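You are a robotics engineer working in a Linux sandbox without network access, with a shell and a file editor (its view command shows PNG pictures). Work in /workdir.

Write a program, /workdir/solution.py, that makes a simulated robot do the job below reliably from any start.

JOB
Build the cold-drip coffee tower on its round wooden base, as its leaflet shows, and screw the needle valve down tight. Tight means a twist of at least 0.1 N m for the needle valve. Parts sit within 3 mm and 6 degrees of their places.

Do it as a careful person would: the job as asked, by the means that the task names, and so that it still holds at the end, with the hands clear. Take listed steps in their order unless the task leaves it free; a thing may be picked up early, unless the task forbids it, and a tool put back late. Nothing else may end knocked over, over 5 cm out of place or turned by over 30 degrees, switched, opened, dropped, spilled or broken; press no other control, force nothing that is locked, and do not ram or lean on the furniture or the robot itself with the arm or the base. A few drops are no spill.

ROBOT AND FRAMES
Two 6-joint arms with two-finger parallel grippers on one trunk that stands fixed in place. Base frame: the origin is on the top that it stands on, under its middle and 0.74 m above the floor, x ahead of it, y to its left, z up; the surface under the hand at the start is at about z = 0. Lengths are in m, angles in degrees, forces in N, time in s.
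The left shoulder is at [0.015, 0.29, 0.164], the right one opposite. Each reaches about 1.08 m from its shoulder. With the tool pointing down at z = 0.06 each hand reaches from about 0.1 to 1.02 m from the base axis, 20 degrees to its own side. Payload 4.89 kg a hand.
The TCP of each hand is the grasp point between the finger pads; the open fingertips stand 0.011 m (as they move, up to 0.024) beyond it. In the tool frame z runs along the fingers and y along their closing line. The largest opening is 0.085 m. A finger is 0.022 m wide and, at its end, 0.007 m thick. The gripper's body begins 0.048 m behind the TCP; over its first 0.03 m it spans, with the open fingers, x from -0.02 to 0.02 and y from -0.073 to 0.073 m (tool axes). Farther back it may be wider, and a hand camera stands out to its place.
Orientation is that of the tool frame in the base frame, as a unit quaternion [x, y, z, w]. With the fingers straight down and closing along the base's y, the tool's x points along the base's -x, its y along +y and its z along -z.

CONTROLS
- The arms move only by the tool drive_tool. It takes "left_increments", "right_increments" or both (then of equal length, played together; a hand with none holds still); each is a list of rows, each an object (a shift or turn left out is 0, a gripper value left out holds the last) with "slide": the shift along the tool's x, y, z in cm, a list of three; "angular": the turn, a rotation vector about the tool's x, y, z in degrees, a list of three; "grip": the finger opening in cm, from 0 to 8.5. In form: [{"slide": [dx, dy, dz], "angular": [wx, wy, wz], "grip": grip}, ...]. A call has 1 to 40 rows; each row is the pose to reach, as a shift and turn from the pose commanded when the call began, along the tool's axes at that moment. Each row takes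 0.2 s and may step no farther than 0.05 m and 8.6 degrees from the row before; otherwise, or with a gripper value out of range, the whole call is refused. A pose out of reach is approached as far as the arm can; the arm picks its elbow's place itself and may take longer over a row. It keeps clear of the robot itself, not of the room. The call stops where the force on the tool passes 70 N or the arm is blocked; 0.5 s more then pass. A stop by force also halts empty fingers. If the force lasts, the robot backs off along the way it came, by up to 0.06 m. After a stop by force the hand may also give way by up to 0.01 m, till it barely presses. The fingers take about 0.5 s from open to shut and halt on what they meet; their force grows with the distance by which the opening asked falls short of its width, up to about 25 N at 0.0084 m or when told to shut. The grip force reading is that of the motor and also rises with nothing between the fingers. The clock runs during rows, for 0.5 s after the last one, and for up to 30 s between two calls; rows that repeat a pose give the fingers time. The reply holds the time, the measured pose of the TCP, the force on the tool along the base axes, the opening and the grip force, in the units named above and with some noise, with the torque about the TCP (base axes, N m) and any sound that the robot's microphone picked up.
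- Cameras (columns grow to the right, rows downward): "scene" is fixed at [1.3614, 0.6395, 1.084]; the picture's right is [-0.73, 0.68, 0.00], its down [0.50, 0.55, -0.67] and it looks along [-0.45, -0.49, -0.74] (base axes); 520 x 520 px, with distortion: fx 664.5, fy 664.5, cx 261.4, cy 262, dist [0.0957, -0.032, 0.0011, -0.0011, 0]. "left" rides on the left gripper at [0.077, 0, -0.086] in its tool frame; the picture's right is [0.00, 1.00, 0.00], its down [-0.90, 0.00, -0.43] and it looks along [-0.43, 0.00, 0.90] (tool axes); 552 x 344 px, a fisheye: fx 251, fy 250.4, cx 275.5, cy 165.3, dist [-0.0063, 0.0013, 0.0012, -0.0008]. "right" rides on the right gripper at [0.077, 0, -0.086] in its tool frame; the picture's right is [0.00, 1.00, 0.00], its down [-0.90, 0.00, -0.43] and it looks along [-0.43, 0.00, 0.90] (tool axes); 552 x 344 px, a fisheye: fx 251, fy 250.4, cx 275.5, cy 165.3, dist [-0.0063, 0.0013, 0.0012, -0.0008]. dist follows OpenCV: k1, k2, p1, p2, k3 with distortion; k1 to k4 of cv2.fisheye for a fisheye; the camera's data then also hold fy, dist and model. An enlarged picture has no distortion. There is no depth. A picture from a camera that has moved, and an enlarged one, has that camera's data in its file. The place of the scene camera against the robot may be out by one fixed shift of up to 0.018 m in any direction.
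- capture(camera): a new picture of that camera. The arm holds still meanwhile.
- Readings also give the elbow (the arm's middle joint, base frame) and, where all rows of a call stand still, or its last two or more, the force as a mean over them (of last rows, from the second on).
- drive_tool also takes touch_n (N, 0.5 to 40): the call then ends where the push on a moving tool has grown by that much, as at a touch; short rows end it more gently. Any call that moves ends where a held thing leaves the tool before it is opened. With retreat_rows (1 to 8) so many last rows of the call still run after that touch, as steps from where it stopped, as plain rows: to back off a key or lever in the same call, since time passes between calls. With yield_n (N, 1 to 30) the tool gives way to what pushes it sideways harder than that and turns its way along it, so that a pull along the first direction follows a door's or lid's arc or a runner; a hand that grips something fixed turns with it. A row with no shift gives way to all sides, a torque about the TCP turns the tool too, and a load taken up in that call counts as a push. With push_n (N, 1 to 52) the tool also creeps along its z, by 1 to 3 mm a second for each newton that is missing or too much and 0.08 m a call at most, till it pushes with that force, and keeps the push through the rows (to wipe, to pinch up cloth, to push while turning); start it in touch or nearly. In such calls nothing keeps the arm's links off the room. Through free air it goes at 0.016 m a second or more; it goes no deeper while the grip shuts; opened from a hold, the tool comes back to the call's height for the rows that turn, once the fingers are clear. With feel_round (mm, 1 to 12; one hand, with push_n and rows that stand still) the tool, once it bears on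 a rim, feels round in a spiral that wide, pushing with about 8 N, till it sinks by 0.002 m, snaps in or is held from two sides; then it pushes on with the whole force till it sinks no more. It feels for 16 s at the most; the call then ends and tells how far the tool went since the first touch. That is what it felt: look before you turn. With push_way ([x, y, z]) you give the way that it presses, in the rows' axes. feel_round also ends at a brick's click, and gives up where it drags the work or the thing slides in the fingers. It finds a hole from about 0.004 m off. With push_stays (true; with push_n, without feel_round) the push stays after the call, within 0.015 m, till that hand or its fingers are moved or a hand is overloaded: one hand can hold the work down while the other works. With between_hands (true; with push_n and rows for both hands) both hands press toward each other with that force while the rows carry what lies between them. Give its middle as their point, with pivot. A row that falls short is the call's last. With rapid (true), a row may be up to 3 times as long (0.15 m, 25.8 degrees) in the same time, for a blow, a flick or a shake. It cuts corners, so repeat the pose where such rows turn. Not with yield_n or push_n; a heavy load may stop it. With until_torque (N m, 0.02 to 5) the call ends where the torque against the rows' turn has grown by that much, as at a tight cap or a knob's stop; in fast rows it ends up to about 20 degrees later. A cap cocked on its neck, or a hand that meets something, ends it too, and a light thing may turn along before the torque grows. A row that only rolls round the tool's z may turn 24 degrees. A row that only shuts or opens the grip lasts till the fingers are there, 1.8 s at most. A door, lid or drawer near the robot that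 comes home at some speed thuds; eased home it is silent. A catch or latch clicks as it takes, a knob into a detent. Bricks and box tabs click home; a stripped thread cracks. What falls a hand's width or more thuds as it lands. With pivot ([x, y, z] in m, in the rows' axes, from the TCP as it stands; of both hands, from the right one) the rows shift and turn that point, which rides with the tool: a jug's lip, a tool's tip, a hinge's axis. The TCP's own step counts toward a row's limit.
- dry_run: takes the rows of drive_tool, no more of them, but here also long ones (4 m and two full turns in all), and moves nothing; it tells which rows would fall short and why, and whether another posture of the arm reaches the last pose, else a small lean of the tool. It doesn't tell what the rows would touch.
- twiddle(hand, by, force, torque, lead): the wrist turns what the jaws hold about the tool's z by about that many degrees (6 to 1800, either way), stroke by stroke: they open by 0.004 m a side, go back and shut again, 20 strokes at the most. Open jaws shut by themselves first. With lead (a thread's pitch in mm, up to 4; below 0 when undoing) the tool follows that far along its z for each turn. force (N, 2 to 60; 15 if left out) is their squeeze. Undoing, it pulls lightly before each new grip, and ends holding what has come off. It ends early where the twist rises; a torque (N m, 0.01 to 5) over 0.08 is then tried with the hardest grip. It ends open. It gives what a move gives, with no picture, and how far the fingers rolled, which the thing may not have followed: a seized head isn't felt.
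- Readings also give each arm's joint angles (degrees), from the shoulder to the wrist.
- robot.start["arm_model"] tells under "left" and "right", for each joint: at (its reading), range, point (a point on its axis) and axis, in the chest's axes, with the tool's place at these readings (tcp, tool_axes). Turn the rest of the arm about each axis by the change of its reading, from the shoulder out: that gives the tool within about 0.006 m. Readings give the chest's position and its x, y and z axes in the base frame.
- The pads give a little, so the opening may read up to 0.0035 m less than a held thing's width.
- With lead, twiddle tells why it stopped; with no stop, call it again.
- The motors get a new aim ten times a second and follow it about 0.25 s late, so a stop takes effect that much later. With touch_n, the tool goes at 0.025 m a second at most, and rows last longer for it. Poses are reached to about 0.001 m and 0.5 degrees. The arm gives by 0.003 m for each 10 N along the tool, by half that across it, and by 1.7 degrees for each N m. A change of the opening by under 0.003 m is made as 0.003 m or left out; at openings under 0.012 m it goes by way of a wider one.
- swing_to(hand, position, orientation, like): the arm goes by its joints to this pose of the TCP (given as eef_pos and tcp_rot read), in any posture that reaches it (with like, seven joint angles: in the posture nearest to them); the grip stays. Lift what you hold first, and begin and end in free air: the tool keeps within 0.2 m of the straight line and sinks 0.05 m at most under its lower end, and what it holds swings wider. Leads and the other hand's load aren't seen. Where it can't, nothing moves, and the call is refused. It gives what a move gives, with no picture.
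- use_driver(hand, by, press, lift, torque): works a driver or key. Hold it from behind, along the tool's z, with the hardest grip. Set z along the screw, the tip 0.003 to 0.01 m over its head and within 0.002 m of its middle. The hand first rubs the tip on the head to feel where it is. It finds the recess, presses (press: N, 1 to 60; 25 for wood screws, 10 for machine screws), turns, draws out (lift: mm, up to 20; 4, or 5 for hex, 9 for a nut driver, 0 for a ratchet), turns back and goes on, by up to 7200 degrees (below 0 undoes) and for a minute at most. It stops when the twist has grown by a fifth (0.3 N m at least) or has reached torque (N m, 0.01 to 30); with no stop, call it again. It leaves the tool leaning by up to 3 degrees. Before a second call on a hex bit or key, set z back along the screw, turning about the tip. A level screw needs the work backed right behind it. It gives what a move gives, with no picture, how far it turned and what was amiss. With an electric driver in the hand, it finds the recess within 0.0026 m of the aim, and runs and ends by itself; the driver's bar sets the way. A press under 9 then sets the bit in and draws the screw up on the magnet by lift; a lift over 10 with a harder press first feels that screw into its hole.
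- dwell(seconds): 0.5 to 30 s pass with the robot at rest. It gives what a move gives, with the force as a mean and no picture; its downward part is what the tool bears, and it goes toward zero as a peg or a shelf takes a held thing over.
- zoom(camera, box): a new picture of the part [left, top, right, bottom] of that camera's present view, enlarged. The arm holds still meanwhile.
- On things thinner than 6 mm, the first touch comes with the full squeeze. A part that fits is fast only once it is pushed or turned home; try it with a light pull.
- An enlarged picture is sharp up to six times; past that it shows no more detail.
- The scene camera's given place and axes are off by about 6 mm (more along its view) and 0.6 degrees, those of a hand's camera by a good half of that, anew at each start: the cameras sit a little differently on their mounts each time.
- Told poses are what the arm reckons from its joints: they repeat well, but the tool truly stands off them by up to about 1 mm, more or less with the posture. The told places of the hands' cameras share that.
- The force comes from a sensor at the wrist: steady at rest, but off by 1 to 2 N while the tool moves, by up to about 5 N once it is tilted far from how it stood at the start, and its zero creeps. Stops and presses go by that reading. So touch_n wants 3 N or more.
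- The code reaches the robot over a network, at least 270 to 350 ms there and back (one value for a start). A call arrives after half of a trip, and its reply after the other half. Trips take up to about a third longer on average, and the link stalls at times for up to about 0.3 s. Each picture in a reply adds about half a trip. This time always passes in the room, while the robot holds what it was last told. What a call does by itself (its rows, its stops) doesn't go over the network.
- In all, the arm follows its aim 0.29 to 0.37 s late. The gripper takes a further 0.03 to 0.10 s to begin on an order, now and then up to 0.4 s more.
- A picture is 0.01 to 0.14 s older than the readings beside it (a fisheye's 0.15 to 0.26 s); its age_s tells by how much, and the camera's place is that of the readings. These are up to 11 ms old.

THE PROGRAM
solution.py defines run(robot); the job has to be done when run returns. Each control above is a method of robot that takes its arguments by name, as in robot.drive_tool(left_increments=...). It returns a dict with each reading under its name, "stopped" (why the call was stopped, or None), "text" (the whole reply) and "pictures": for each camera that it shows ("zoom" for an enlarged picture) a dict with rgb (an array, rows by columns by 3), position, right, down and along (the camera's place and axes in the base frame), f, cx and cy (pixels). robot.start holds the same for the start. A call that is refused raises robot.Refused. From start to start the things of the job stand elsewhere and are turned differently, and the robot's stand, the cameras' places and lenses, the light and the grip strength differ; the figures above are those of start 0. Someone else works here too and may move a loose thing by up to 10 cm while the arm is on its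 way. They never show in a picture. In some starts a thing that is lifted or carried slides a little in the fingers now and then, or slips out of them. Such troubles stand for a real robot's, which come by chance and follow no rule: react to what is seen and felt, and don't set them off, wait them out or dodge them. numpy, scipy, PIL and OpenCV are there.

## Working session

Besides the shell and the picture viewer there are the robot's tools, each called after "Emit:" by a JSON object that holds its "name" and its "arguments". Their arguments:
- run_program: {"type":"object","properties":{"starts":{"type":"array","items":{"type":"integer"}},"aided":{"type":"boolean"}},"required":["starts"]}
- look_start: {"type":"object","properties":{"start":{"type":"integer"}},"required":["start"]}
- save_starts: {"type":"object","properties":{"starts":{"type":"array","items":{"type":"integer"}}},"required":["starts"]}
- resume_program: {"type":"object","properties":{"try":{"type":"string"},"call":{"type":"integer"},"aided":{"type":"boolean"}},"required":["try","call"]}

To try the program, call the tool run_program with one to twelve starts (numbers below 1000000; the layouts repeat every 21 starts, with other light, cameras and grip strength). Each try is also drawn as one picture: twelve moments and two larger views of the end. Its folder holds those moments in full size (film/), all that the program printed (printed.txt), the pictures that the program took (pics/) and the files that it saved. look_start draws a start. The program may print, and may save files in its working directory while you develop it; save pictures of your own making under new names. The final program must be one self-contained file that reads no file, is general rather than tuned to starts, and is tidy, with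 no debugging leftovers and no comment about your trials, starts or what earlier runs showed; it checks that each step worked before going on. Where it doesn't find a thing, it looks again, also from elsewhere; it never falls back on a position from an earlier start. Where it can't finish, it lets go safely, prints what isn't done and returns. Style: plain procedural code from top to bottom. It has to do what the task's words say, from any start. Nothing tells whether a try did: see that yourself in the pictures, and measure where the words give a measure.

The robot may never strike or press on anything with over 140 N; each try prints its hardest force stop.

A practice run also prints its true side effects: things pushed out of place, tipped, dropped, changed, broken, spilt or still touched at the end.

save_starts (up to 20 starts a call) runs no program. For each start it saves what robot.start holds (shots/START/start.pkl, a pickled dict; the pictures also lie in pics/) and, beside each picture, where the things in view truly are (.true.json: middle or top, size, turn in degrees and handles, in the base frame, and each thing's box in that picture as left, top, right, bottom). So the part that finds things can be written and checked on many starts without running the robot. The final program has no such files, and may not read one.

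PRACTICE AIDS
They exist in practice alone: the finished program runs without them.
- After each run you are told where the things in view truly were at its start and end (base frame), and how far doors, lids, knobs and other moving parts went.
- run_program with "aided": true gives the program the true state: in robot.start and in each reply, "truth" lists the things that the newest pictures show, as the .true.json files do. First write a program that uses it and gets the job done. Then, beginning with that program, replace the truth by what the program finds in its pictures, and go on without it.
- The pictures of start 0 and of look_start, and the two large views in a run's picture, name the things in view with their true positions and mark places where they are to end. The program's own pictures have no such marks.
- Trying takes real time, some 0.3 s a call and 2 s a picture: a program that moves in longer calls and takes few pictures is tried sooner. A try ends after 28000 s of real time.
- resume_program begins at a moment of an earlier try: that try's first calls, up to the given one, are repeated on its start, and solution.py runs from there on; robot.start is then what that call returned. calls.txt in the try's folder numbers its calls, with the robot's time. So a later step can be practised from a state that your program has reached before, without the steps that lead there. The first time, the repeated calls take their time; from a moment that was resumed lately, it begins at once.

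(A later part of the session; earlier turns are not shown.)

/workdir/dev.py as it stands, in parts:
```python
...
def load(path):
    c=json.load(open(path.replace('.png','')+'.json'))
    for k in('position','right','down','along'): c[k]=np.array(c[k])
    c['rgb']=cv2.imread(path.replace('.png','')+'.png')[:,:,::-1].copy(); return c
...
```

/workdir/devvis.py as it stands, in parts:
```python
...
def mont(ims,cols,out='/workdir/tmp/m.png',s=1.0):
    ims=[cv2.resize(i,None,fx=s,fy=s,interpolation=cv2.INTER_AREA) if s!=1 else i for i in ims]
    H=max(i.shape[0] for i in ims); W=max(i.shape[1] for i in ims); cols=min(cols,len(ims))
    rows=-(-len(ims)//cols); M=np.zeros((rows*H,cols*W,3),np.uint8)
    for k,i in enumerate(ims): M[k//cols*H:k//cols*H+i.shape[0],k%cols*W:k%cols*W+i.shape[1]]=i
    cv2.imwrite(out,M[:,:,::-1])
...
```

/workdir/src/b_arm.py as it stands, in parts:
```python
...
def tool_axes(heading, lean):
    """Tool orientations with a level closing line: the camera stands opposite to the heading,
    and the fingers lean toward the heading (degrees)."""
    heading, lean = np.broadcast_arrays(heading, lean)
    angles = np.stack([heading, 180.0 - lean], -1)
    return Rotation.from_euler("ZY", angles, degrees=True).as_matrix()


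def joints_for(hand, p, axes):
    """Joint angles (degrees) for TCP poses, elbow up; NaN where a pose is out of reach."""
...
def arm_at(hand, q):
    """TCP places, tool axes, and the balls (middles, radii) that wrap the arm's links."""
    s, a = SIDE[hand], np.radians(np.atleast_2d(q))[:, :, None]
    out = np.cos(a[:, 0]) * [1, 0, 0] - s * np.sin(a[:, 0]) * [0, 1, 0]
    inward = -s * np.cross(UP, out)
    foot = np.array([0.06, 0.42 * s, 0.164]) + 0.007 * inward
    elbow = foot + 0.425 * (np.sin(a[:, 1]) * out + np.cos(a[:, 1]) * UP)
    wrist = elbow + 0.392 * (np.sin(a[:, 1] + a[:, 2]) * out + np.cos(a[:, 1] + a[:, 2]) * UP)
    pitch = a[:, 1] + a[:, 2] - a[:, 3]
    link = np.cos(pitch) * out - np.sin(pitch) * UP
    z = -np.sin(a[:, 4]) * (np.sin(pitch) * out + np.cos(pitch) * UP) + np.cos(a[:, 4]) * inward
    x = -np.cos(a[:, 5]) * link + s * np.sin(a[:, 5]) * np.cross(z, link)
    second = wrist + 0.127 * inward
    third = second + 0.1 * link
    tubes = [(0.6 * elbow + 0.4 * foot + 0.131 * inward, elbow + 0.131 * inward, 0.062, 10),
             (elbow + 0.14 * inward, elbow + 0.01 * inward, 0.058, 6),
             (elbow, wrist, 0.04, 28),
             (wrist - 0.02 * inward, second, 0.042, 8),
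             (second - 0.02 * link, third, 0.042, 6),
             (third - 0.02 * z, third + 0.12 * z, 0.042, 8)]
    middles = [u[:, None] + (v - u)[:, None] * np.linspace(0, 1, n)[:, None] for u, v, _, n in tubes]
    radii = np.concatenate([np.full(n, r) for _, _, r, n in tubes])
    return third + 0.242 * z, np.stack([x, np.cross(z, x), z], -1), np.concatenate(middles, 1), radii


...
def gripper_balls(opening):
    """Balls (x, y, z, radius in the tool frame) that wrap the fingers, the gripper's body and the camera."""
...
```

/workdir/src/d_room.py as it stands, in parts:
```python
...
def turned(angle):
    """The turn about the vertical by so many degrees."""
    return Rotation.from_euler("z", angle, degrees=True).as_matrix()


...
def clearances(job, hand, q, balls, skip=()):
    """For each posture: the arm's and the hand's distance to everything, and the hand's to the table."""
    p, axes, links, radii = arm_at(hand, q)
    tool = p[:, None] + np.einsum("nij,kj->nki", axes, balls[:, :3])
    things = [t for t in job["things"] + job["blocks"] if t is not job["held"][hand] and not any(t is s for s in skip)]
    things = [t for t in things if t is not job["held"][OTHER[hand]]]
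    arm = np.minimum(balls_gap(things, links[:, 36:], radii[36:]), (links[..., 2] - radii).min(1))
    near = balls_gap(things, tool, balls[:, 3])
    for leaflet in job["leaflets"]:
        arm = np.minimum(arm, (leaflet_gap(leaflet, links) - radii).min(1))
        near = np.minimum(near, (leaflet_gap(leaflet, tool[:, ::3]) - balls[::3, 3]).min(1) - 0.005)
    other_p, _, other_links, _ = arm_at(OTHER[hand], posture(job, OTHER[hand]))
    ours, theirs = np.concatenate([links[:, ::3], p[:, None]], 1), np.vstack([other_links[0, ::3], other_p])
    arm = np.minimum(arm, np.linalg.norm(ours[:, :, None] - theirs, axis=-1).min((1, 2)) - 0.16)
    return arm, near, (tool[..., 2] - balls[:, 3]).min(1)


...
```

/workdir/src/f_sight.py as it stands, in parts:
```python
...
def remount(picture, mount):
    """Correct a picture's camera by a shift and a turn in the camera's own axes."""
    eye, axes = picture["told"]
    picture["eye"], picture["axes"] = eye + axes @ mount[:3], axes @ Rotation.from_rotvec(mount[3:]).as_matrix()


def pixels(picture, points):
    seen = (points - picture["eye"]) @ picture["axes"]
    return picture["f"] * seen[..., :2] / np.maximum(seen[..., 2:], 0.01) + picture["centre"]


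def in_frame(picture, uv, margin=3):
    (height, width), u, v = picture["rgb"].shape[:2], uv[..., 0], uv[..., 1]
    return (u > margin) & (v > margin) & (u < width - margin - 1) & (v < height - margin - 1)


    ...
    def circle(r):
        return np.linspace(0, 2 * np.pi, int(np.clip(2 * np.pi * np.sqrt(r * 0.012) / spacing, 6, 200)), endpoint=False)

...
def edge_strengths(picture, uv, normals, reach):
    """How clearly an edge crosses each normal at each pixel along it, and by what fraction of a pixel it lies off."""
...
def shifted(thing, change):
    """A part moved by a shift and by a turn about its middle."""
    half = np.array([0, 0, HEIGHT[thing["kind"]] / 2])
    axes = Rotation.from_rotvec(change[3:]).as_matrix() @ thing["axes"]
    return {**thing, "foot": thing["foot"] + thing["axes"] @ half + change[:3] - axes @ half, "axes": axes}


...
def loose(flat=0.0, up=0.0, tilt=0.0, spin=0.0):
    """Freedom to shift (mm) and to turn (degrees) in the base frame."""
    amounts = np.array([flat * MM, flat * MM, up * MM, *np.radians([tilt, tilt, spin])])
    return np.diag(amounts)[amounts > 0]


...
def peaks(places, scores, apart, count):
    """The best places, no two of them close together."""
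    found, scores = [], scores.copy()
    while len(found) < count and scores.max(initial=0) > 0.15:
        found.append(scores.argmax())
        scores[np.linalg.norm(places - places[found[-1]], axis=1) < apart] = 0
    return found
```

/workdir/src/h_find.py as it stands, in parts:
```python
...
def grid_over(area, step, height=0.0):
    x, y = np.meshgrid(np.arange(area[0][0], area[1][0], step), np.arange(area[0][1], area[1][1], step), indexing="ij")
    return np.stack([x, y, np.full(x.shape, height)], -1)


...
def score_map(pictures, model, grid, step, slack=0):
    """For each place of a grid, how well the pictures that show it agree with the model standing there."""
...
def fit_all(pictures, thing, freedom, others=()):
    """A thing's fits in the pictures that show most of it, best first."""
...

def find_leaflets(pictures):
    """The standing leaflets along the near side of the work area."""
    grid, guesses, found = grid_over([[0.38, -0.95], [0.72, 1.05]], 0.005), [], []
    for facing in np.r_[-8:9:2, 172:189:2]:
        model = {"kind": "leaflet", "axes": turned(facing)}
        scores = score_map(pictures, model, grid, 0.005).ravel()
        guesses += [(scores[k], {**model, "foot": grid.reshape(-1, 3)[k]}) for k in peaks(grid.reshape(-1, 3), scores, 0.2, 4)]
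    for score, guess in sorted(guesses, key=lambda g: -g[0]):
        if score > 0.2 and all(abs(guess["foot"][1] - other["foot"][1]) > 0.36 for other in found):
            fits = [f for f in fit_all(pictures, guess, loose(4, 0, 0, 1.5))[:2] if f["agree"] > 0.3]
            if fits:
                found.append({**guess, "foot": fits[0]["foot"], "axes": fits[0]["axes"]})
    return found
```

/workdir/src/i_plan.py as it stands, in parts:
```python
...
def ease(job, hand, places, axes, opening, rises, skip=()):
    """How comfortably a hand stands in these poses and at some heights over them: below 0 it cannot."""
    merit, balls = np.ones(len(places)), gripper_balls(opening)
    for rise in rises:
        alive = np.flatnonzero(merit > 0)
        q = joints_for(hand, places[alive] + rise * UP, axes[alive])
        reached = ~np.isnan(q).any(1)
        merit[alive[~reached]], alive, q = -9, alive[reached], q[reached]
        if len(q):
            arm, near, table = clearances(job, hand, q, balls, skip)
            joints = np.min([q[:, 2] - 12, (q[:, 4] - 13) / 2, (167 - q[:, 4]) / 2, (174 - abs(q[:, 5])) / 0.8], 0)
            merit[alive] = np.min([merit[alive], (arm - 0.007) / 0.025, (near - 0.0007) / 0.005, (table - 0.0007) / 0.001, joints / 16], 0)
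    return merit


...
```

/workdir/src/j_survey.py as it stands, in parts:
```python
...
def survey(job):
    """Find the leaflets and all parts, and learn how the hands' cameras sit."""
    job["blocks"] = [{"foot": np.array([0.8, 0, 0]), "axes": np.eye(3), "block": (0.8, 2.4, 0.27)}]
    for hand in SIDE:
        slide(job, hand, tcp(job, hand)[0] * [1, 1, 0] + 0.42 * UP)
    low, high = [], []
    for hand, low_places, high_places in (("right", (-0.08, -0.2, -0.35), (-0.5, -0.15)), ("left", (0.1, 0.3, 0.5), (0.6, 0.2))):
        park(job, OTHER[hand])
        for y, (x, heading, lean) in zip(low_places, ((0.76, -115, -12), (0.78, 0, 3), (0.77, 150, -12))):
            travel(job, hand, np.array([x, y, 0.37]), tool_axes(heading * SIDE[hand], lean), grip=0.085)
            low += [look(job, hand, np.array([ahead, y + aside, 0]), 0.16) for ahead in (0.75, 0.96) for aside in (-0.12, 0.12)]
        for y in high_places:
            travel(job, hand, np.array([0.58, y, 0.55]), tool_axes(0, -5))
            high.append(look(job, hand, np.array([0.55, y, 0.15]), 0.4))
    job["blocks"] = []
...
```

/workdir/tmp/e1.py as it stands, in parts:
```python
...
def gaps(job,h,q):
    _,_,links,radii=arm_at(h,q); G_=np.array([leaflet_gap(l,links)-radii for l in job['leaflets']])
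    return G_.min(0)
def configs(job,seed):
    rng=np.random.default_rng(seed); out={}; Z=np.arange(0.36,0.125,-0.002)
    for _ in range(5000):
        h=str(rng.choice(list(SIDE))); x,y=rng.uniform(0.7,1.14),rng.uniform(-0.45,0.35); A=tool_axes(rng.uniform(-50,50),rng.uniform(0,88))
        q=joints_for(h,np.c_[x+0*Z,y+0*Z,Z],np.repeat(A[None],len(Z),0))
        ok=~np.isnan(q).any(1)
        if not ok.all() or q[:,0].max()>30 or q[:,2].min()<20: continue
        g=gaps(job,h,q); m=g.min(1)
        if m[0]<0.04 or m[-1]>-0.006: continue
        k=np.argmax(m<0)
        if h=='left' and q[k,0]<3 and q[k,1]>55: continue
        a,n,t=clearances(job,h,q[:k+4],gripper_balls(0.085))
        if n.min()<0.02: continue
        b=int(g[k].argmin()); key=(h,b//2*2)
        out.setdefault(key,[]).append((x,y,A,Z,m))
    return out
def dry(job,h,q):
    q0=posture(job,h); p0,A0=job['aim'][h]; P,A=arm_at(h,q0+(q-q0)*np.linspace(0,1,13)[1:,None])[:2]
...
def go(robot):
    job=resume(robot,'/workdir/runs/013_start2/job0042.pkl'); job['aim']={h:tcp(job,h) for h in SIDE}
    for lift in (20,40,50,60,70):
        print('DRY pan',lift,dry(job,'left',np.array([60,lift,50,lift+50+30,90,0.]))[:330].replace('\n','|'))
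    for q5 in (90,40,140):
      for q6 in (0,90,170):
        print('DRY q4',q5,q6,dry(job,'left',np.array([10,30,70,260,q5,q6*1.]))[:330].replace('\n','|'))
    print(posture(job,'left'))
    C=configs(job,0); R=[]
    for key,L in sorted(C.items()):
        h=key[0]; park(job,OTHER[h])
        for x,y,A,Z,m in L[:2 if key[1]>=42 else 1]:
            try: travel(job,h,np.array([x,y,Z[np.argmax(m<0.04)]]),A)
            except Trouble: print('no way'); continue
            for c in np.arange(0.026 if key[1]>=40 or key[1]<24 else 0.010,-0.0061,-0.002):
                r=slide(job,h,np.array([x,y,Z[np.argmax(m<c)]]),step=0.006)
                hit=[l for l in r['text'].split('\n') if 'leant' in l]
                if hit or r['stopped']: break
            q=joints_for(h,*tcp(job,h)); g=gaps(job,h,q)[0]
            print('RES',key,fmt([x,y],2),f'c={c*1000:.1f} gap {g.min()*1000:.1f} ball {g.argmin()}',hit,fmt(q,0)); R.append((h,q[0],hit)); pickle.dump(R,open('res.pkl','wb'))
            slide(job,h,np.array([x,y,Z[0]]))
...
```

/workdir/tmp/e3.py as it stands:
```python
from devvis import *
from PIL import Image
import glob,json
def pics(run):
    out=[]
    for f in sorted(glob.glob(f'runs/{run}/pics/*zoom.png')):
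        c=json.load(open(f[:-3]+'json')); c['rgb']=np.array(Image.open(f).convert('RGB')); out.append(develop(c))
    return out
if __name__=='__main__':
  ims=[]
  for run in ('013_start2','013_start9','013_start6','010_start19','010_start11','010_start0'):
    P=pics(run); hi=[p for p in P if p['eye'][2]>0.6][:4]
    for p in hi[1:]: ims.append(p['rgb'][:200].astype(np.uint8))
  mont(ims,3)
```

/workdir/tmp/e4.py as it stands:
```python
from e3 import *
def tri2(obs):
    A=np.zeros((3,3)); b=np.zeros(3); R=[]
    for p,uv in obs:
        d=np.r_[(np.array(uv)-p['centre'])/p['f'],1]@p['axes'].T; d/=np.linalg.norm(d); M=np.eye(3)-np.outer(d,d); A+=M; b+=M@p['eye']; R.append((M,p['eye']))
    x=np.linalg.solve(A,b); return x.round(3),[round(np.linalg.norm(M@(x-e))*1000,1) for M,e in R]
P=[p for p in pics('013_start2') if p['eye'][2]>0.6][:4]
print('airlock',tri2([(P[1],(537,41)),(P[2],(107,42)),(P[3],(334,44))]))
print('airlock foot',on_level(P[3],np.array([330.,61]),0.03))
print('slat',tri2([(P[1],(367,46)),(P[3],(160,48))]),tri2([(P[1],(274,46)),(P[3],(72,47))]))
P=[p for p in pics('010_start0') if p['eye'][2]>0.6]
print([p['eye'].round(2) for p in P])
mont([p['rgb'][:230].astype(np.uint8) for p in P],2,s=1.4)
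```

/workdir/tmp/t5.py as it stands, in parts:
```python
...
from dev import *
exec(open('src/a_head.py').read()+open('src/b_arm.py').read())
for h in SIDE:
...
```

View /workdir/tmp/m.png

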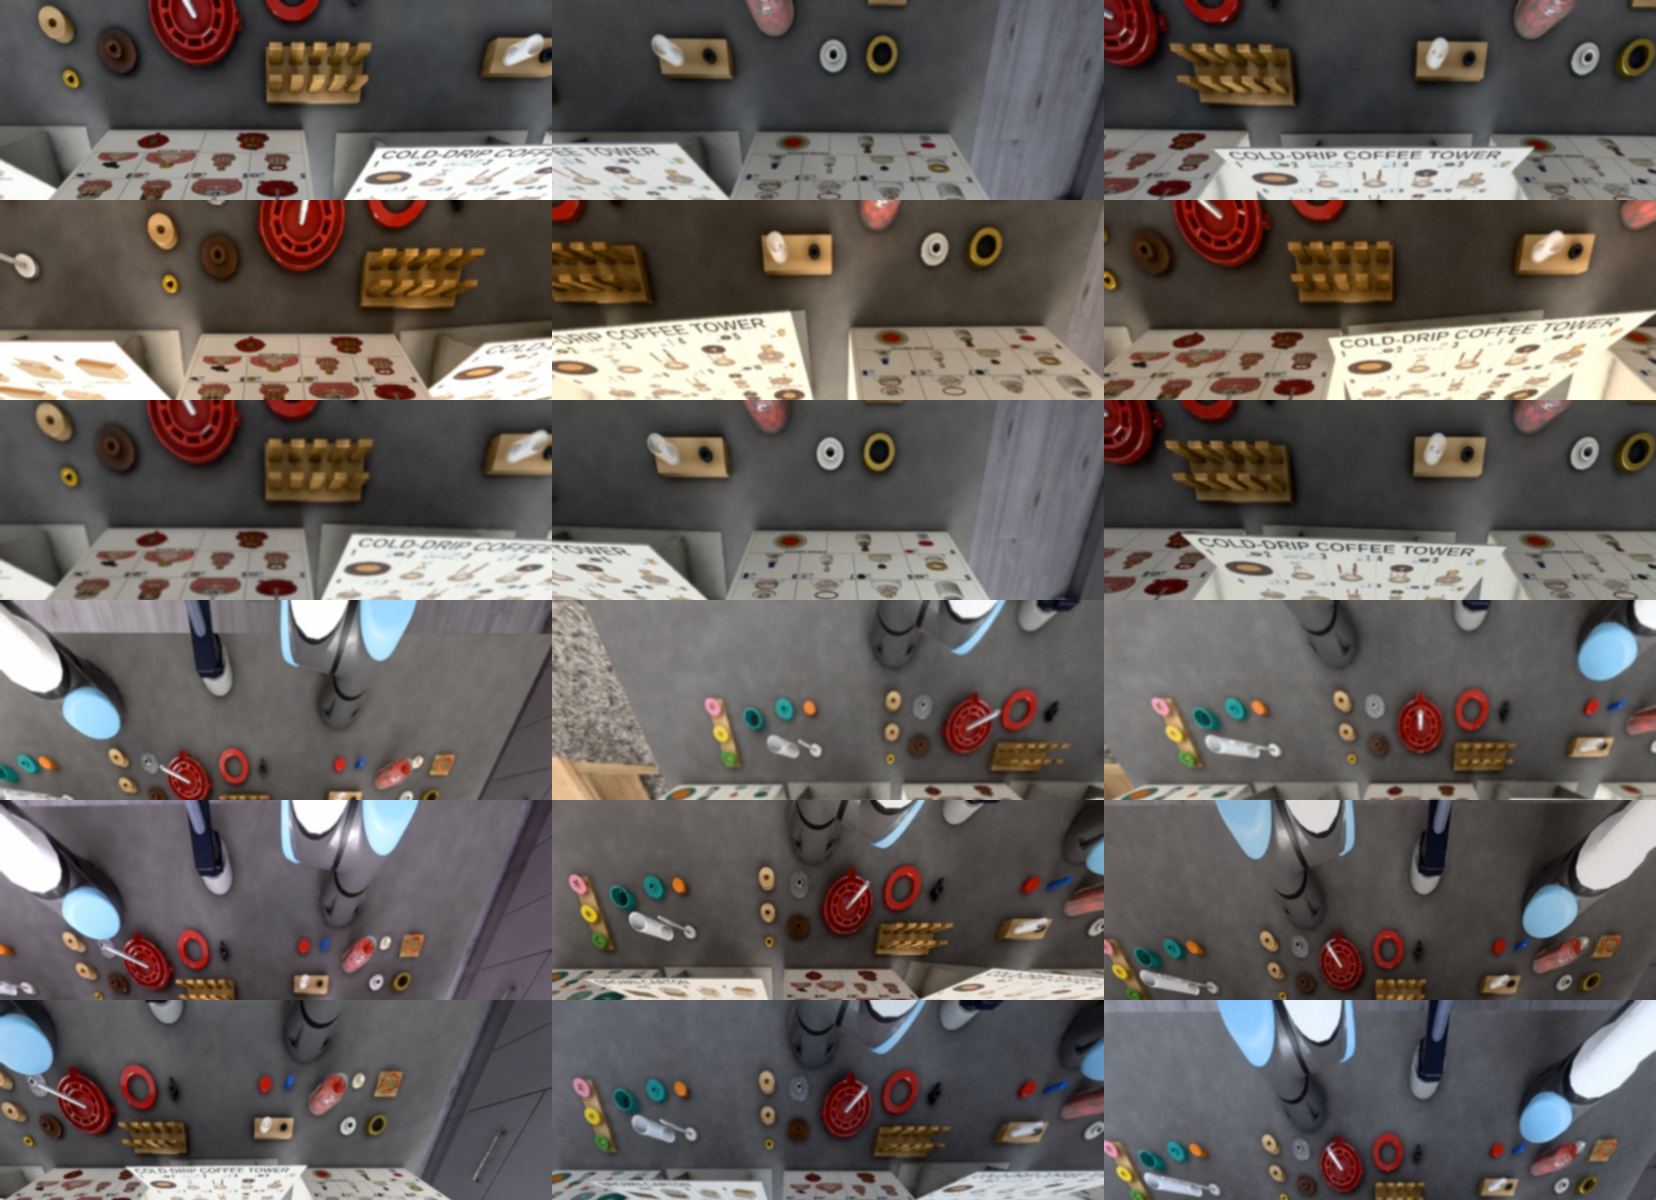

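```bash
cd /workdir; ./py tmp/e4.py
```

```text
airlock (array([0.313, 0.302, 0.078]), [np.float64(2.0), np.float64(1.5), np.float64(3.3)])
airlock foot [0.3255 0.3024 0.03  ]
slat (array([0.327, 0.002, 0.098]), [np.float64(1.5), np.float64(1.5)]) (array([ 0.322, -0.155,  0.084]), [np.float64(0.9), np.float64(0.9)])
[array([0.48, 0.6 , 0.64]), array([0.48, 0.2 , 0.64]), array([ 0.48, -0.5 ,  0.64]), array([ 0.48, -0.15,  0.64])]
```

View /workdir/tmp/m.png

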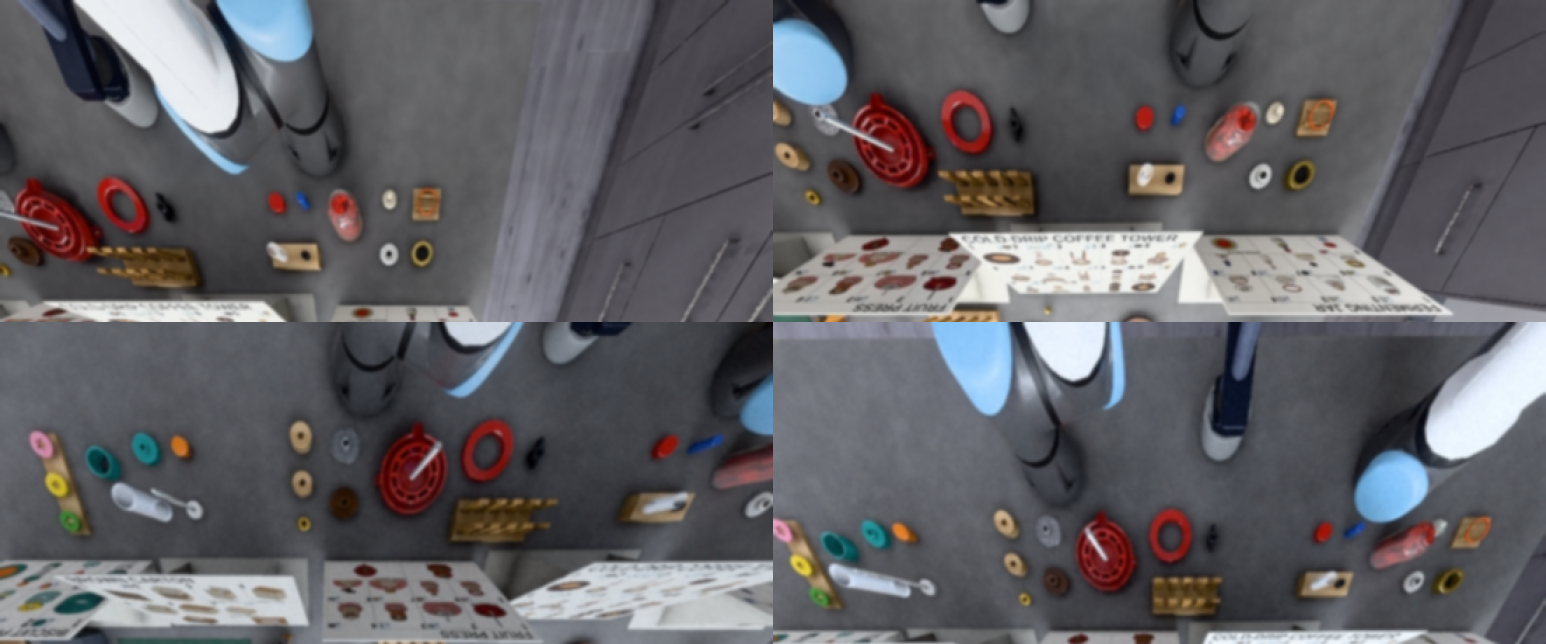

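```bash
cd /workdir
cat >> tmp/e4.py <<'E'
print('spindle',tri2([(P[1],((818-773)/1.4,114/1.4)),(P[2],(441/1.4,(443-322)/1.4)),(P[3],((1087-773)/1.4,(527-322)/1.4))]))
print('jar',tri2([(P[0],(341/1.4,198/1.4)),(P[1],((1247-773)/1.4,112/1.4))]))
print('tube',tri2([(P[2],(123/1.4,(495-322)/1.4)),(P[3],((841-773)/1.4,(573-322)/1.4))]))
E
./py tmp/e4.py | tail -3
python3 - <<'E'
s=open('src/b_arm.py').read()
old=s[s.index("    tubes = ["):s.index("    return third")]
new='''    tubes = [(0.6 * elbow + 0.4 * foot + 0.131 * inward, elbow + 0.131 * inward, np.full(10, 0.062)),
             (elbow + 0.14 * inward, elbow + 0.01 * inward, np.full(6, 0.066)),
             (elbow, wrist, np.interp(np.linspace(0, 392, 28), [75, 100, 275, 350, 392], [66, 44, 44, 60, 69]) * MM),
             (wrist + 0.02 * inward, second, np.linspace(0.066, 0.046, 8)),
             (second - 0.02 * link, third, np.full(6, 0.046)),
             (third - 0.02 * z, third + 0.12 * z, np.linspace(0.048, 0.042, 8))]
    middles = [u[:, None] + (v - u)[:, None] * np.linspace(0, 1, len(r))[:, None] for u, v, r in tubes]
    radii = np.concatenate([r for _, _, r in tubes])
'''
s=s.replace(old,new); open('src/b_arm.py','w').write(s)
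s=open('tmp/e1.py').read()
a=s.index("def configs"); b=s.index("def dry")
s=s[:a]+'''def configs(job,seed):
    rng=np.random.default_rng(seed); out={}; Z=np.arange(0.40,0.105,-0.002)
    for _ in range(9000):
        h='left'; x,y=rng.uniform(0.9,1.16),rng.uniform(-0.1,0.5); A=tool_axes(rng.uniform(-50,50),rng.uniform(0,88))
        q=joints_for(h,np.c_[x+0*Z,y+0*Z,Z],np.repeat(A[None],len(Z),0))
        ok=~np.isnan(q).any(1)
        if not ok.all() or q[:,0].max()>30: continue
        g=gaps(job,h,q); m=g[:,:19].min(1); rest=g[:,24:].min(1)
        if m[0]<0.045 or m[-1]>0.012: continue
        k=np.argmax(m<0.012)
        if rest[k]<0.0: continue
        a,n,t=clearances(job,h,q[:k+4],gripper_balls(0.085))
        if n.min()<0.02: continue
        key=(h,int(q[k,0]//6),int(q[k,2]//8))
        out.setdefault(key,[]).append((x,y,A,Z,m))
    return out
'''+s[b:]
a=s.index("    for lift in"); b=s.index("    C=configs")
s=s[:a]+s[b:]
s=s.replace("L[:2 if key[1]>=42 else 1]","L[:1]").replace("np.arange(0.026 if key[1]>=40 or key[1]<24 else 0.010,-0.0061,-0.002)","np.arange(0.036,max(m[-1],-0.004),-0.0025)").replace("m<0.04)","m<0.045)")
open('tmp/e1.py','w').write(s)
E
./py tmp/e1.py
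```

```text
spindle (array([ 0.261, -0.299,  0.167]), [np.float64(4.9), np.float64(3.6), np.float64(1.2)])
jar (array([0.22 , 0.495, 0.099]), [np.float64(0.2), np.float64(0.2)])
tube (array([ 0.323, -0.95 ,  0.1  ]), [np.float64(0.8), np.float64(0.8)])
{('left', -1, 4): 1, ('left', -1, 5): 1, ('left', 0, 4): 1, ('left', 0, 5): 32, ('left', 0, 6): 37, ('left', 0, 7): 10, ('left', 1, 5): 39, ('left', 1, 6): 36, ('left', 1, 7): 6, ('left', 2, 4): 3, ('left', 2, 5): 21, ('left', 2, 6): 13, ('left', 3, 5): 6}
```

Emit:
{"name": "resume_program", "arguments": {"try": "013_start2", "call": 42, "aided": true}}

```text
start 2: the program ran to its end; ended at 299 s after 139 calls; force stops 0; side effects: none; picture: runs/016_start2/film.png
truly, at the start (base frame, m): tower base middle [0.826, -0.033, 0.01], turned 89.0 degrees; tower post middle [0.733, -0.193, 0.07], turned 90.0 degrees; tower post middle [0.687, -0.319, 0.07], turned 90.0 degrees; tower post middle [0.687, -0.277, 0.07], turned 90.0 degrees; tower post middle [0.687, -0.235, 0.07], turned 90.0 degrees; tower post middle [0.687, -0.193, 0.07], turned 90.0 degrees; tower post middle [0.687, -0.151, 0.07], turned 90.0 degrees; brass finial middle [0.954, -0.31, 0.013], turned 90.0 degrees; brass finial middle [0.717, -0.025, 0.013], turned -33.0 degrees; brass finial middle [0.912, -0.147, 0.013], turned 102.0 degrees; tower ring middle [0.915, 0.307, 0.01], turned -94.0 degrees; tower ring middle [0.734, 0.327, 0.01], turned 89.0 degrees; small carafe middle [0.728, 0.16, 0.036], turned 86.0 degrees; drip funnel middle [0.952, 0.176, 0.009], turned -66.0 degrees; amber coffee chamber middle [0.858, 0.147, 0.033], turned 82.0 degrees; stemmed filter middle [0.854, -0.181, 0.027], turned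 -59.0 degrees
truly, at the end (base frame, m): tower base middle [0.826, -0.033, 0.01], turned 89.0 degrees; tower post middle [0.733, -0.193, 0.07], turned 90.0 degrees; tower post middle [0.687, -0.319, 0.07], turned 90.0 degrees; tower post middle [0.687, -0.277, 0.07], turned 90.0 degrees; tower post middle [0.687, -0.235, 0.07], turned 90.0 degrees; tower post middle [0.687, -0.193, 0.07], turned 90.0 degrees; tower post middle [0.687, -0.151, 0.07], turned 90.0 degrees; brass finial middle [0.954, -0.31, 0.013], turned 90.0 degrees; brass finial middle [0.717, -0.025, 0.013], turned -33.0 degrees; brass finial middle [0.912, -0.147, 0.013], turned 102.0 degrees; tower ring middle [0.915, 0.307, 0.01], turned -94.0 degrees; tower ring middle [0.734, 0.327, 0.01], turned 89.0 degrees; small carafe middle [0.728, 0.16, 0.036], turned 86.0 degrees; drip funnel middle [0.952, 0.176, 0.009], turned -66.0 degrees; amber coffee chamber middle [0.858, 0.147, 0.033], turned 82.0 degrees; stemmed filter middle [0.854, -0.181, 0.027], turned -59.0 degrees
      180 drive l  z=211.4 F=[-2.7 3.7 0.7] M=[-0.17 -0.09 -0.16] w=85.2 g=0 the left forearm leant on something, up to 13 N
RES ('left', 3, 5) [0.96 -0.08] c=21.0 gap -6.6 ball 21 ['the left forearm leant on something, up to 13 N'] [19 65 45 178 78 -5]
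      181 drive l  z=399.8 F=[-2.9 3.6 -0.2] M=[-0.23 -0.20 -0.13] w=85.2 g=0 the left forearm leant on something, up to 13 N
```

```bash
cd /workdir; grep -v "^      " runs/016_start2/log.txt | cut -c1-330; cat > tmp/e5.py <<'E'
from devvis import *
import re
job=pickle.load(open('runs/013_start2/job0042.pkl','rb')); R=pickle.load(open('runs/016_start2/res.pkl','rb'))+[('left',np.array([-13,65,38,166,74,-8.]),['upper 9 N'])]
for h,q,hit in R:
    _,_,L,_=arm_at(h,q); e,w=L[0,16],L[0,43]; v=L[0,51]-L[0,44]; v/=np.linalg.norm(v); u=(w-e)/0.392; n=np.cross(u,v); n*=np.sign(n[2]); A=np.c_[u,v,n]
    u2=L[0,9]-L[0,0]; u2/=np.linalg.norm(u2); n2=np.cross(u2,v); n2*=np.sign(n2[2]); B=np.c_[u2,v,n2]
    l=job['leaflets'][3]; P=l['foot']+np.c_[np.zeros(841),np.linspace(-.21,.21,841),np.full(841,LEAFLET_HEIGHT)]@l['axes'].T
    F=(P-e)@A; U=(P-e)@B
    print(q.round(),'fore',(F[abs(F[:,1]).argmin()]*1000).round(),'upper',(U[abs(U[:,1]-0.131).argmin()]*1000).round(),hit)
E
./py tmp/e5.py
```

```text
RES ('left', -1, 4) [1.06 0.41] c=6.0 gap -6.0 ball 27 ['the left forearm leant on something, up to 5 N'] [-1 66 40 185 114 4]
RES ('left', -1, 5) [1.01 0.47] c=8.5 gap -4.5 ball 21 ['the left forearm leant on something, up to 5 N'] [-0 66 42 182 137 13]
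RES ('left', 0, 4) [1.03 0.36] c=8.5 gap -4.8 ball 21 ['the left forearm leant on something, up to 5 N'] [5 66 39 179 129 10]
RES ('left', 0, 5) [1.05 0.15] c=11.0 gap -5.5 ball 21 ['the left forearm leant on something, up to 5 N'] [3 65 45 181 69 -7]
RES ('left', 0, 6) [1.02 0.38] c=18.5 gap -6.1 ball 21 ['the left forearm leant on something, up to 8 N'] [2 64 53 180 122 15]
RES ('left', 0, 7) [1.01 0.34] c=21.0 gap -6.9 ball 21 ['the left forearm leant on something, up to 10 N'] [3 63 58 202 113 3]
RES ('left', 1, 5) [1.02 0.07] c=16.0 gap -5.4 ball 21 ['the left forearm leant on something, up to 6 N'] [9 65 46 171 74 -9]
RES ('left', 1, 6) [1.00 0.16] c=23.5 gap -6.1 ball 21 ['the left forearm leant on something, up to 7 N'] [10 63 55 205 98 1]
RES ('left', 1, 7) [1.01 0.22] c=23.5 gap -6.0 ball 21 ['the left forearm leant on something, up to 7 N'] [7 63 57 196 104 4]
RES ('left', 2, 4) [1.02 0.07] c=16.0 gap -5.4 ball 21 ['the left forearm leant on something, up to 12 N'] [17 66 38 179 109 5]
RES ('left', 2, 5) [0.93 0.26] c=21.0 gap -5.2 ball 21 ['the left forearm leant on something, up to 7 N'] [16 65 44 182 155 16]
RES ('left', 2, 6) [1.00 0.14] c=23.5 gap -5.7 ball 21 ['the left forearm leant on something, up to 7 N'] [14 64 53 183 109 8]
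RES ('left', 3, 5) [0.96 -0.08] c=21.0 gap -6.6 ball 21 ['the left forearm leant on something, up to 13 N'] [19 65 45 178 78 -5]
[ -1.  66.  40. 185. 114.   4.] fore [ 64.  18. -59.] upper [ 11. 131. -86.] ['the left forearm leant on something, up to 5 N']
[ -0.  66.  42. 182. 137.  13.] fore [ 69.  12. -60.] upper [ 12. 131. -92.] ['the left forearm leant on something, up to 5 N']
[  5.  66.  39. 179. 129.  10.] fore [ 67.  -0. -61.] upper [ 26. 131. -95.] ['the left forearm leant on something, up to 5 N']
[  3.  65.  45. 181.  69.  -7.] fore [ 75.   0. -60.] upper [ 18. 131. -99.] ['the left forearm leant on something, up to 5 N']
[  2.  64.  53. 180. 122.  15.] fore [ 90.   0. -57.] upper [  14.  131. -109.] ['the left forearm leant on something, up to 8 N']
[  3.  63.  58. 202. 113.   3.] fore [ 98.  -0. -53.] upper [  14.  131. -115.] ['the left forearm leant on something, up to 10 N']
[  9.  65.  46. 171.  74.  -9.] fore [ 84.  -0. -59.] upper [  35.  131. -111.] ['the left forearm leant on something, up to 6 N']
[ 10.  63.  55. 205.  98.   1.] fore [101.  -0. -53.] upper [  36.  131. -124.] ['the left forearm leant on something, up to 7 N']
[  7.  63.  57. 196. 104.   4.] fore [100.  -0. -53.] upper [  28.  131. -122.] ['the left forearm leant on something, up to 7 N']
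[ 17.  66.  38. 179. 109.   5.] fore [ 88.   0. -59.] upper [  70.  131. -117.] ['the left forearm leant on something, up to 12 N']
[ 16.  65.  44. 182. 155.  16.] fore [ 96.   0. -56.] upper [  66.  131. -124.] ['the left forearm leant on something, up to 7 N']
[ 14.  64.  53. 183. 109.   8.] fore [104.   0. -52.] upper [  51.  131. -129.] ['the left forearm leant on something, up to 7 N']
[ 19.  65.  45. 178.  78.  -5.] fore [102.   0. -52.] upper [  78.  131. -128.] ['the left forearm leant on something, up to 13 N']
[-13.  65.  38. 166.  74.  -8.] fore [ 53. 108. -75.] upper [ -9. 131. -89.] ['upper 9 N']
```

```bash
cd /workdir; cat > tmp/e6.py <<'E'
from e3 import *
import sys
def corners(x):
    c=np.array([[0,-1,1],[0,1,1],[1,1,0],[1,-1,0]])*[x[5],x[4],x[3]]
    return c@turned(x[2]*100).T+[x[0],x[1],0]
def pts(x,n=60):
    c=corners(x); t=np.linspace(.04,.96,n)[:,None]
    return np.vstack([a+(b-a)*t for a,b in zip(c,np.roll(c,-1,0))]),np.repeat(np.roll(c,-1,0)-c,n,0)
ims=[]
for n in (2,9,6,8,4,7):
    job=pickle.load(open(f'runs/013_start{n}/job0042.pkl','rb')); P=[p for p in pics(f'013_start{n}') if p['eye'][2]>0.6][:4]
    for p,h in zip(P,('right','right','left','left')): remount(p,job['mount'][h])
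    for l in sorted(job['leaflets'],key=lambda l:l['foot'][1]):
        x=np.array([*l['foot'][:2],np.degrees(np.arctan2(l['axes'][1,0],l['axes'][0,0]))/100,.259,.21,.149]); x0=x.copy()
        for reach in (7,4,3,2):
            M=[]
            for p in P:
                X,W=pts(x); uv=pixels(p,X); a=pixels(p,X+0.001*W)-uv; nn=a[:,::-1]*[1,-1]/np.linalg.norm(a,axis=1)[:,None]; ok=in_frame(p,uv,10)
                if ok.sum()<60: continue
                s,f=edge_strengths(p,uv,nn,reach); st=np.arange(-reach,reach+1); k=(s*np.exp(-.5*(st/reach)**2)).argmax(1); r=np.arange(len(k))
                M.append((p,uv+nn*(st[k]+f[r,k].clip(-.5,.5))[:,None],nn,s[r,k]*ok))
            res=least_squares(lambda x:np.concatenate([((pixels(p,pts(x)[0])-uv)*nn).sum(1)*w for p,uv,nn,w in M]+[(x-x0)*20]),x,loss='cauchy',f_scale=0.7,x_scale=.001); x=res.x
        print(n,len(M),'was',(x0[:3]*[1,1,100]).round(3),'now',(x*[1,1,100,1,1,1]).round(3))
        if n==2:
            for p in P:
                for u in pixels(p,pts(x,20)[0]): cv2.circle(p['rgb'],tuple(u.round().astype(int)),1,(255,0,255),-1)
    if n==2: mont([p['rgb'][80:330].astype(np.uint8) for p in P],2,s=1.5)
E
./py tmp/e6.py
```

```text
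2 2 was [   0.585   -0.72  -179.674] now [   0.585   -0.727 -180.339    0.249    0.216    0.148]
2 3 was [   0.596   -0.3   -179.826] now [   0.595   -0.301 -180.262    0.264    0.211    0.149]
2 3 was [0.498 0.192 0.757] now [0.497 0.192 0.696 0.259 0.212 0.149]
2 2 was [   0.596    0.655 -179.841] now [   0.596    0.651 -179.821    0.265    0.211    0.15 ]
9 2 was [ 0.485 -0.569  0.506] now [ 0.482 -0.571 -0.062  0.262  0.213  0.152]
9 3 was [   0.595   -0.1   -179.879] now [   0.596   -0.1   -179.968    0.263    0.211    0.149]
9 3 was [0.475 0.338 3.717] now [0.474 0.338 3.694 0.26  0.211 0.149]
9 2 was [   0.597    0.852 -179.599] now [   0.597    0.853 -180.028    0.262    0.212    0.15 ]
6 2 was [ 0.484 -0.772  0.863] now [ 0.483 -0.774  0.368  0.26   0.213  0.152]
6 3 was [   0.594   -0.3   -179.245] now [   0.595   -0.3   -179.91     0.264    0.211    0.15 ]
6 4 was [ 0.491  0.158 -1.713] now [ 0.49   0.158 -1.746  0.259  0.211  0.148]
6 2 was [   0.596    0.65  -179.684] now [   0.596    0.65  -179.911    0.264    0.21     0.149]
8 2 was [ 0.484 -0.569  0.67 ] now [ 0.481 -0.572 -0.17   0.266  0.212  0.153]
8 3 was [   0.597   -0.097 -179.967] now [   0.596   -0.101 -179.993    0.265    0.211    0.15 ]
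8 3 was [0.493 0.368 2.541] now [0.493 0.369 2.717 0.26  0.211 0.15 ]
8 2 was [   0.598    0.853 -179.526] now [   0.597    0.852 -179.901    0.263    0.211    0.149]
4 2 was [ 0.487 -0.72   0.624] now [ 0.484 -0.722  0.204  0.265  0.212  0.153]
4 3 was [   0.596   -0.249 -179.999] now [   0.596   -0.249 -179.635    0.265    0.211    0.15 ]
4 3 was [ 0.485  0.239 -2.045] now [ 0.485  0.24  -1.956  0.259  0.211  0.15 ]
4 2 was [   0.593    0.702 -179.295] now [   0.593    0.701 -179.715    0.265    0.21     0.149]
7 2 was [  0.588  -0.721 179.827] now [  0.586  -0.724 179.862   0.242   0.213   0.146]
7 3 was [   0.596   -0.3   -179.848] now [   0.596   -0.301 -179.938    0.263    0.21     0.149]
7 4 was [0.474 0.148 0.002] now [ 0.474  0.148 -0.045  0.258  0.21   0.148]
7 2 was [   0.595    0.648 -179.721] now [   0.596    0.648 -179.849    0.262    0.211    0.15 ]
```

View /workdir/tmp/m.png

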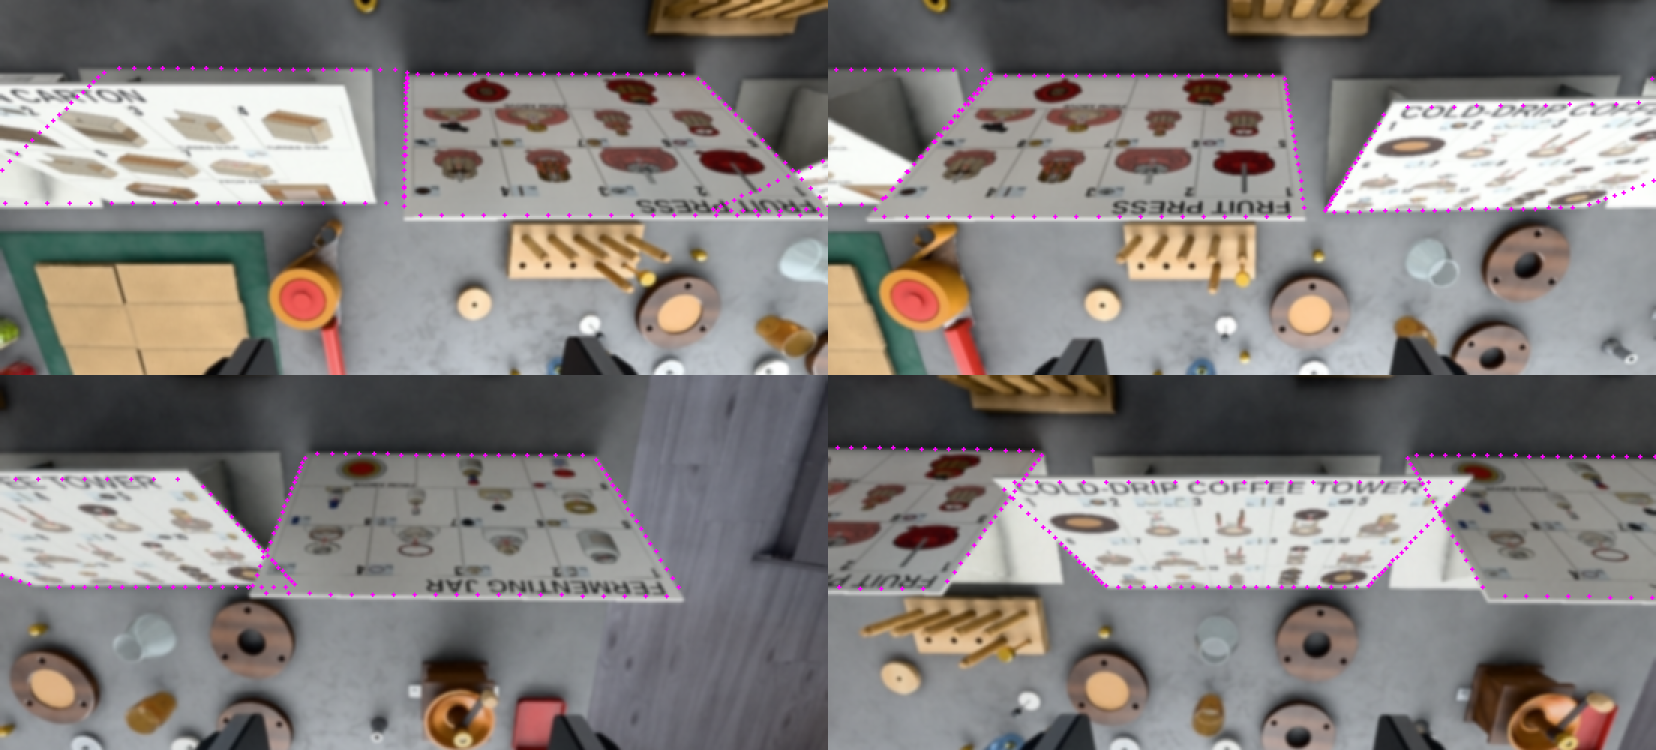

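```bash
cd /workdir
python3 - <<'E'
s=open('src/b_arm.py').read()
old=s[s.index("    tubes = ["):s.index("    middles = [")]
new='''    tubes = [(0.6 * elbow + 0.4 * foot + 0.131 * inward, elbow + 0.131 * inward, np.linspace(0.075, 0.088, 6)),
             (elbow + 0.1 * inward, elbow + 0.03 * inward, np.linspace(0.08, 0.065, 3)),
             (elbow, wrist, np.interp(np.linspace(0, 392, 28), [73, 102, 116, 275, 350, 392], [62, 45, 39, 39, 55, 66]) * MM),
             (wrist + 0.025 * inward, second, np.linspace(0.06, 0.046, 6)),
             (second - 0.02 * link, third, np.full(6, 0.046)),
             (third - 0.02 * z, third + 0.12 * z, np.linspace(0.048, 0.042, 8))]
'''
s=s.replace(old,new); open('src/b_arm.py','w').write(s)
s=open('src/d_room.py').read()
s=s.replace("links[:, 36:], radii[36:]","links[:, 24:], radii[24:]"); open('src/d_room.py','w').write(s)
s=open('src/i_plan.py').read()
s=s.replace("(arm - 0.007) / 0.025","(arm - 0.004) / 0.02"); open('src/i_plan.py','w').write(s)
s=open('src/h_find.py').read()
a=s.index("def find_leaflets")
s=s[:a]+'''def fit_together(fits, freedom):
    """The one pose that agrees best with the edges that a thing's fits found in several pictures."""
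    def misfit(state):
        pose, errors = shifted(fits[0], state @ freedom), [state]
        for f in fits:
            own, uv, normals, weights = f["matches"]
            errors.append(((pixels(f["picture"], own @ pose["axes"].T + pose["foot"]) - uv) * normals).sum(1) * np.sqrt(weights))
        return np.concatenate(errors)

    pose = shifted(fits[0], least_squares(misfit, np.zeros(len(freedom)), loss="soft_l1").x @ freedom)
    return {key: pose[key] for key in ("kind", "foot", "axes")}


def find_leaflets(pictures):
    """The standing leaflets along the near side of the work area."""
    grid, guesses, found = grid_over([[0.38, -0.95], [0.72, 1.05]], 0.005), [], []
    places = grid.reshape(-1, 3)
    for facings in (np.arange(-8, 9, 2), np.arange(172, 189, 2)):
        scores = np.array([score_map(pictures, {"kind": "leaflet", "axes": turned(a)}, grid, 0.005).ravel() for a in facings])
        for k in peaks(places, scores.max(0), 0.04, 12):
            guess = {"kind": "leaflet", "foot": places[k] + 0.003 * UP, "axes": turned(facings[scores[:, k].argmax()])}
            fits = fit_all(pictures, guess, loose(4, 3, 0, 1.5))
            if fits and fits[0]["agree"] > 0.3:
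                guesses.append((sum(f["agree"] for f in fits) / (len(fits) + 0.3), [f for f in fits if f["agree"] > 0.3]))
    for merit, fits in sorted(guesses, key=lambda g: -g[0]):
        if merit > 0.25 and all(abs(fits[0]["foot"][1] - other["foot"][1]) > 0.38 for other in found):
            found.append(fit_together(fits, loose(4, 4, 0, 1.5)))
    return found
'''
open('src/h_find.py','w').write(s)
s=open('src/j_survey.py').read()
s=s.replace("(-0.5, -0.15)), (\"left\", (0.1, 0.3, 0.5), (0.6, 0.2)))","(-0.15, -0.45, -0.75)), (\"left\", (0.1, 0.3, 0.5), (0.75, 0.45, 0.15)))")
open('src/j_survey.py','w').write(s)
E
cat > tmp/e7.py <<'E'
from e3 import *
import sys
for n in (2,9,6,8,4,7):
    job=pickle.load(open(f'runs/013_start{n}/job0042.pkl','rb')); P=[p for p in pics(f'013_start{n}') if p['eye'][2]>0.6][:4]
    for p,h in zip(P,('right','right','left','left')): remount(p,job['mount'][h])
    t0=time.time(); L=find_leaflets(P)
    print(n,round(time.time()-t0),[(l['foot'].round(3).tolist(),round(np.degrees(np.arctan2(l['axes'][1,0],l['axes'][0,0])))) for l in sorted(L,key=lambda l:l['foot'][1])])
E
./py tmp/e7.py
```

```text
2 1 [([0.48, -0.77, 0.01], 0), ([0.595, -0.301, 0.005], 180), ([0.493, 0.191, 0.008], 1), ([0.596, 0.651, 0.006], -180)]
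9 1 [([0.482, -0.569, 0.007], 0), ([0.597, -0.1, 0.003], -180), ([0.471, 0.338, 0.007], 4), ([0.597, 0.851, 0.006], -180)]
6 1 [([0.483, -0.77, 0.01], 0), ([0.594, -0.3, 0.006], -180), ([0.487, 0.158, 0.007], -2), ([0.596, 0.65, 0.003], -180)]
8 1 [([0.482, -0.571, 0.009], 0), ([0.596, -0.101, 0.006], 180), ([0.489, 0.369, 0.01], 3), ([0.6, 0.851, 0.009], -180)]
4 1 [([0.484, -0.719, 0.011], 0), ([0.596, -0.249, 0.005], -180), ([0.481, 0.24, 0.009], -2), ([0.593, 0.701, 0.004], -179)]
7 1 [([0.482, -0.77, 0.008], 0), ([0.596, -0.301, 0.003], 180), ([0.471, 0.148, 0.006], 0), ([0.596, 0.648, 0.003], -180)]
```

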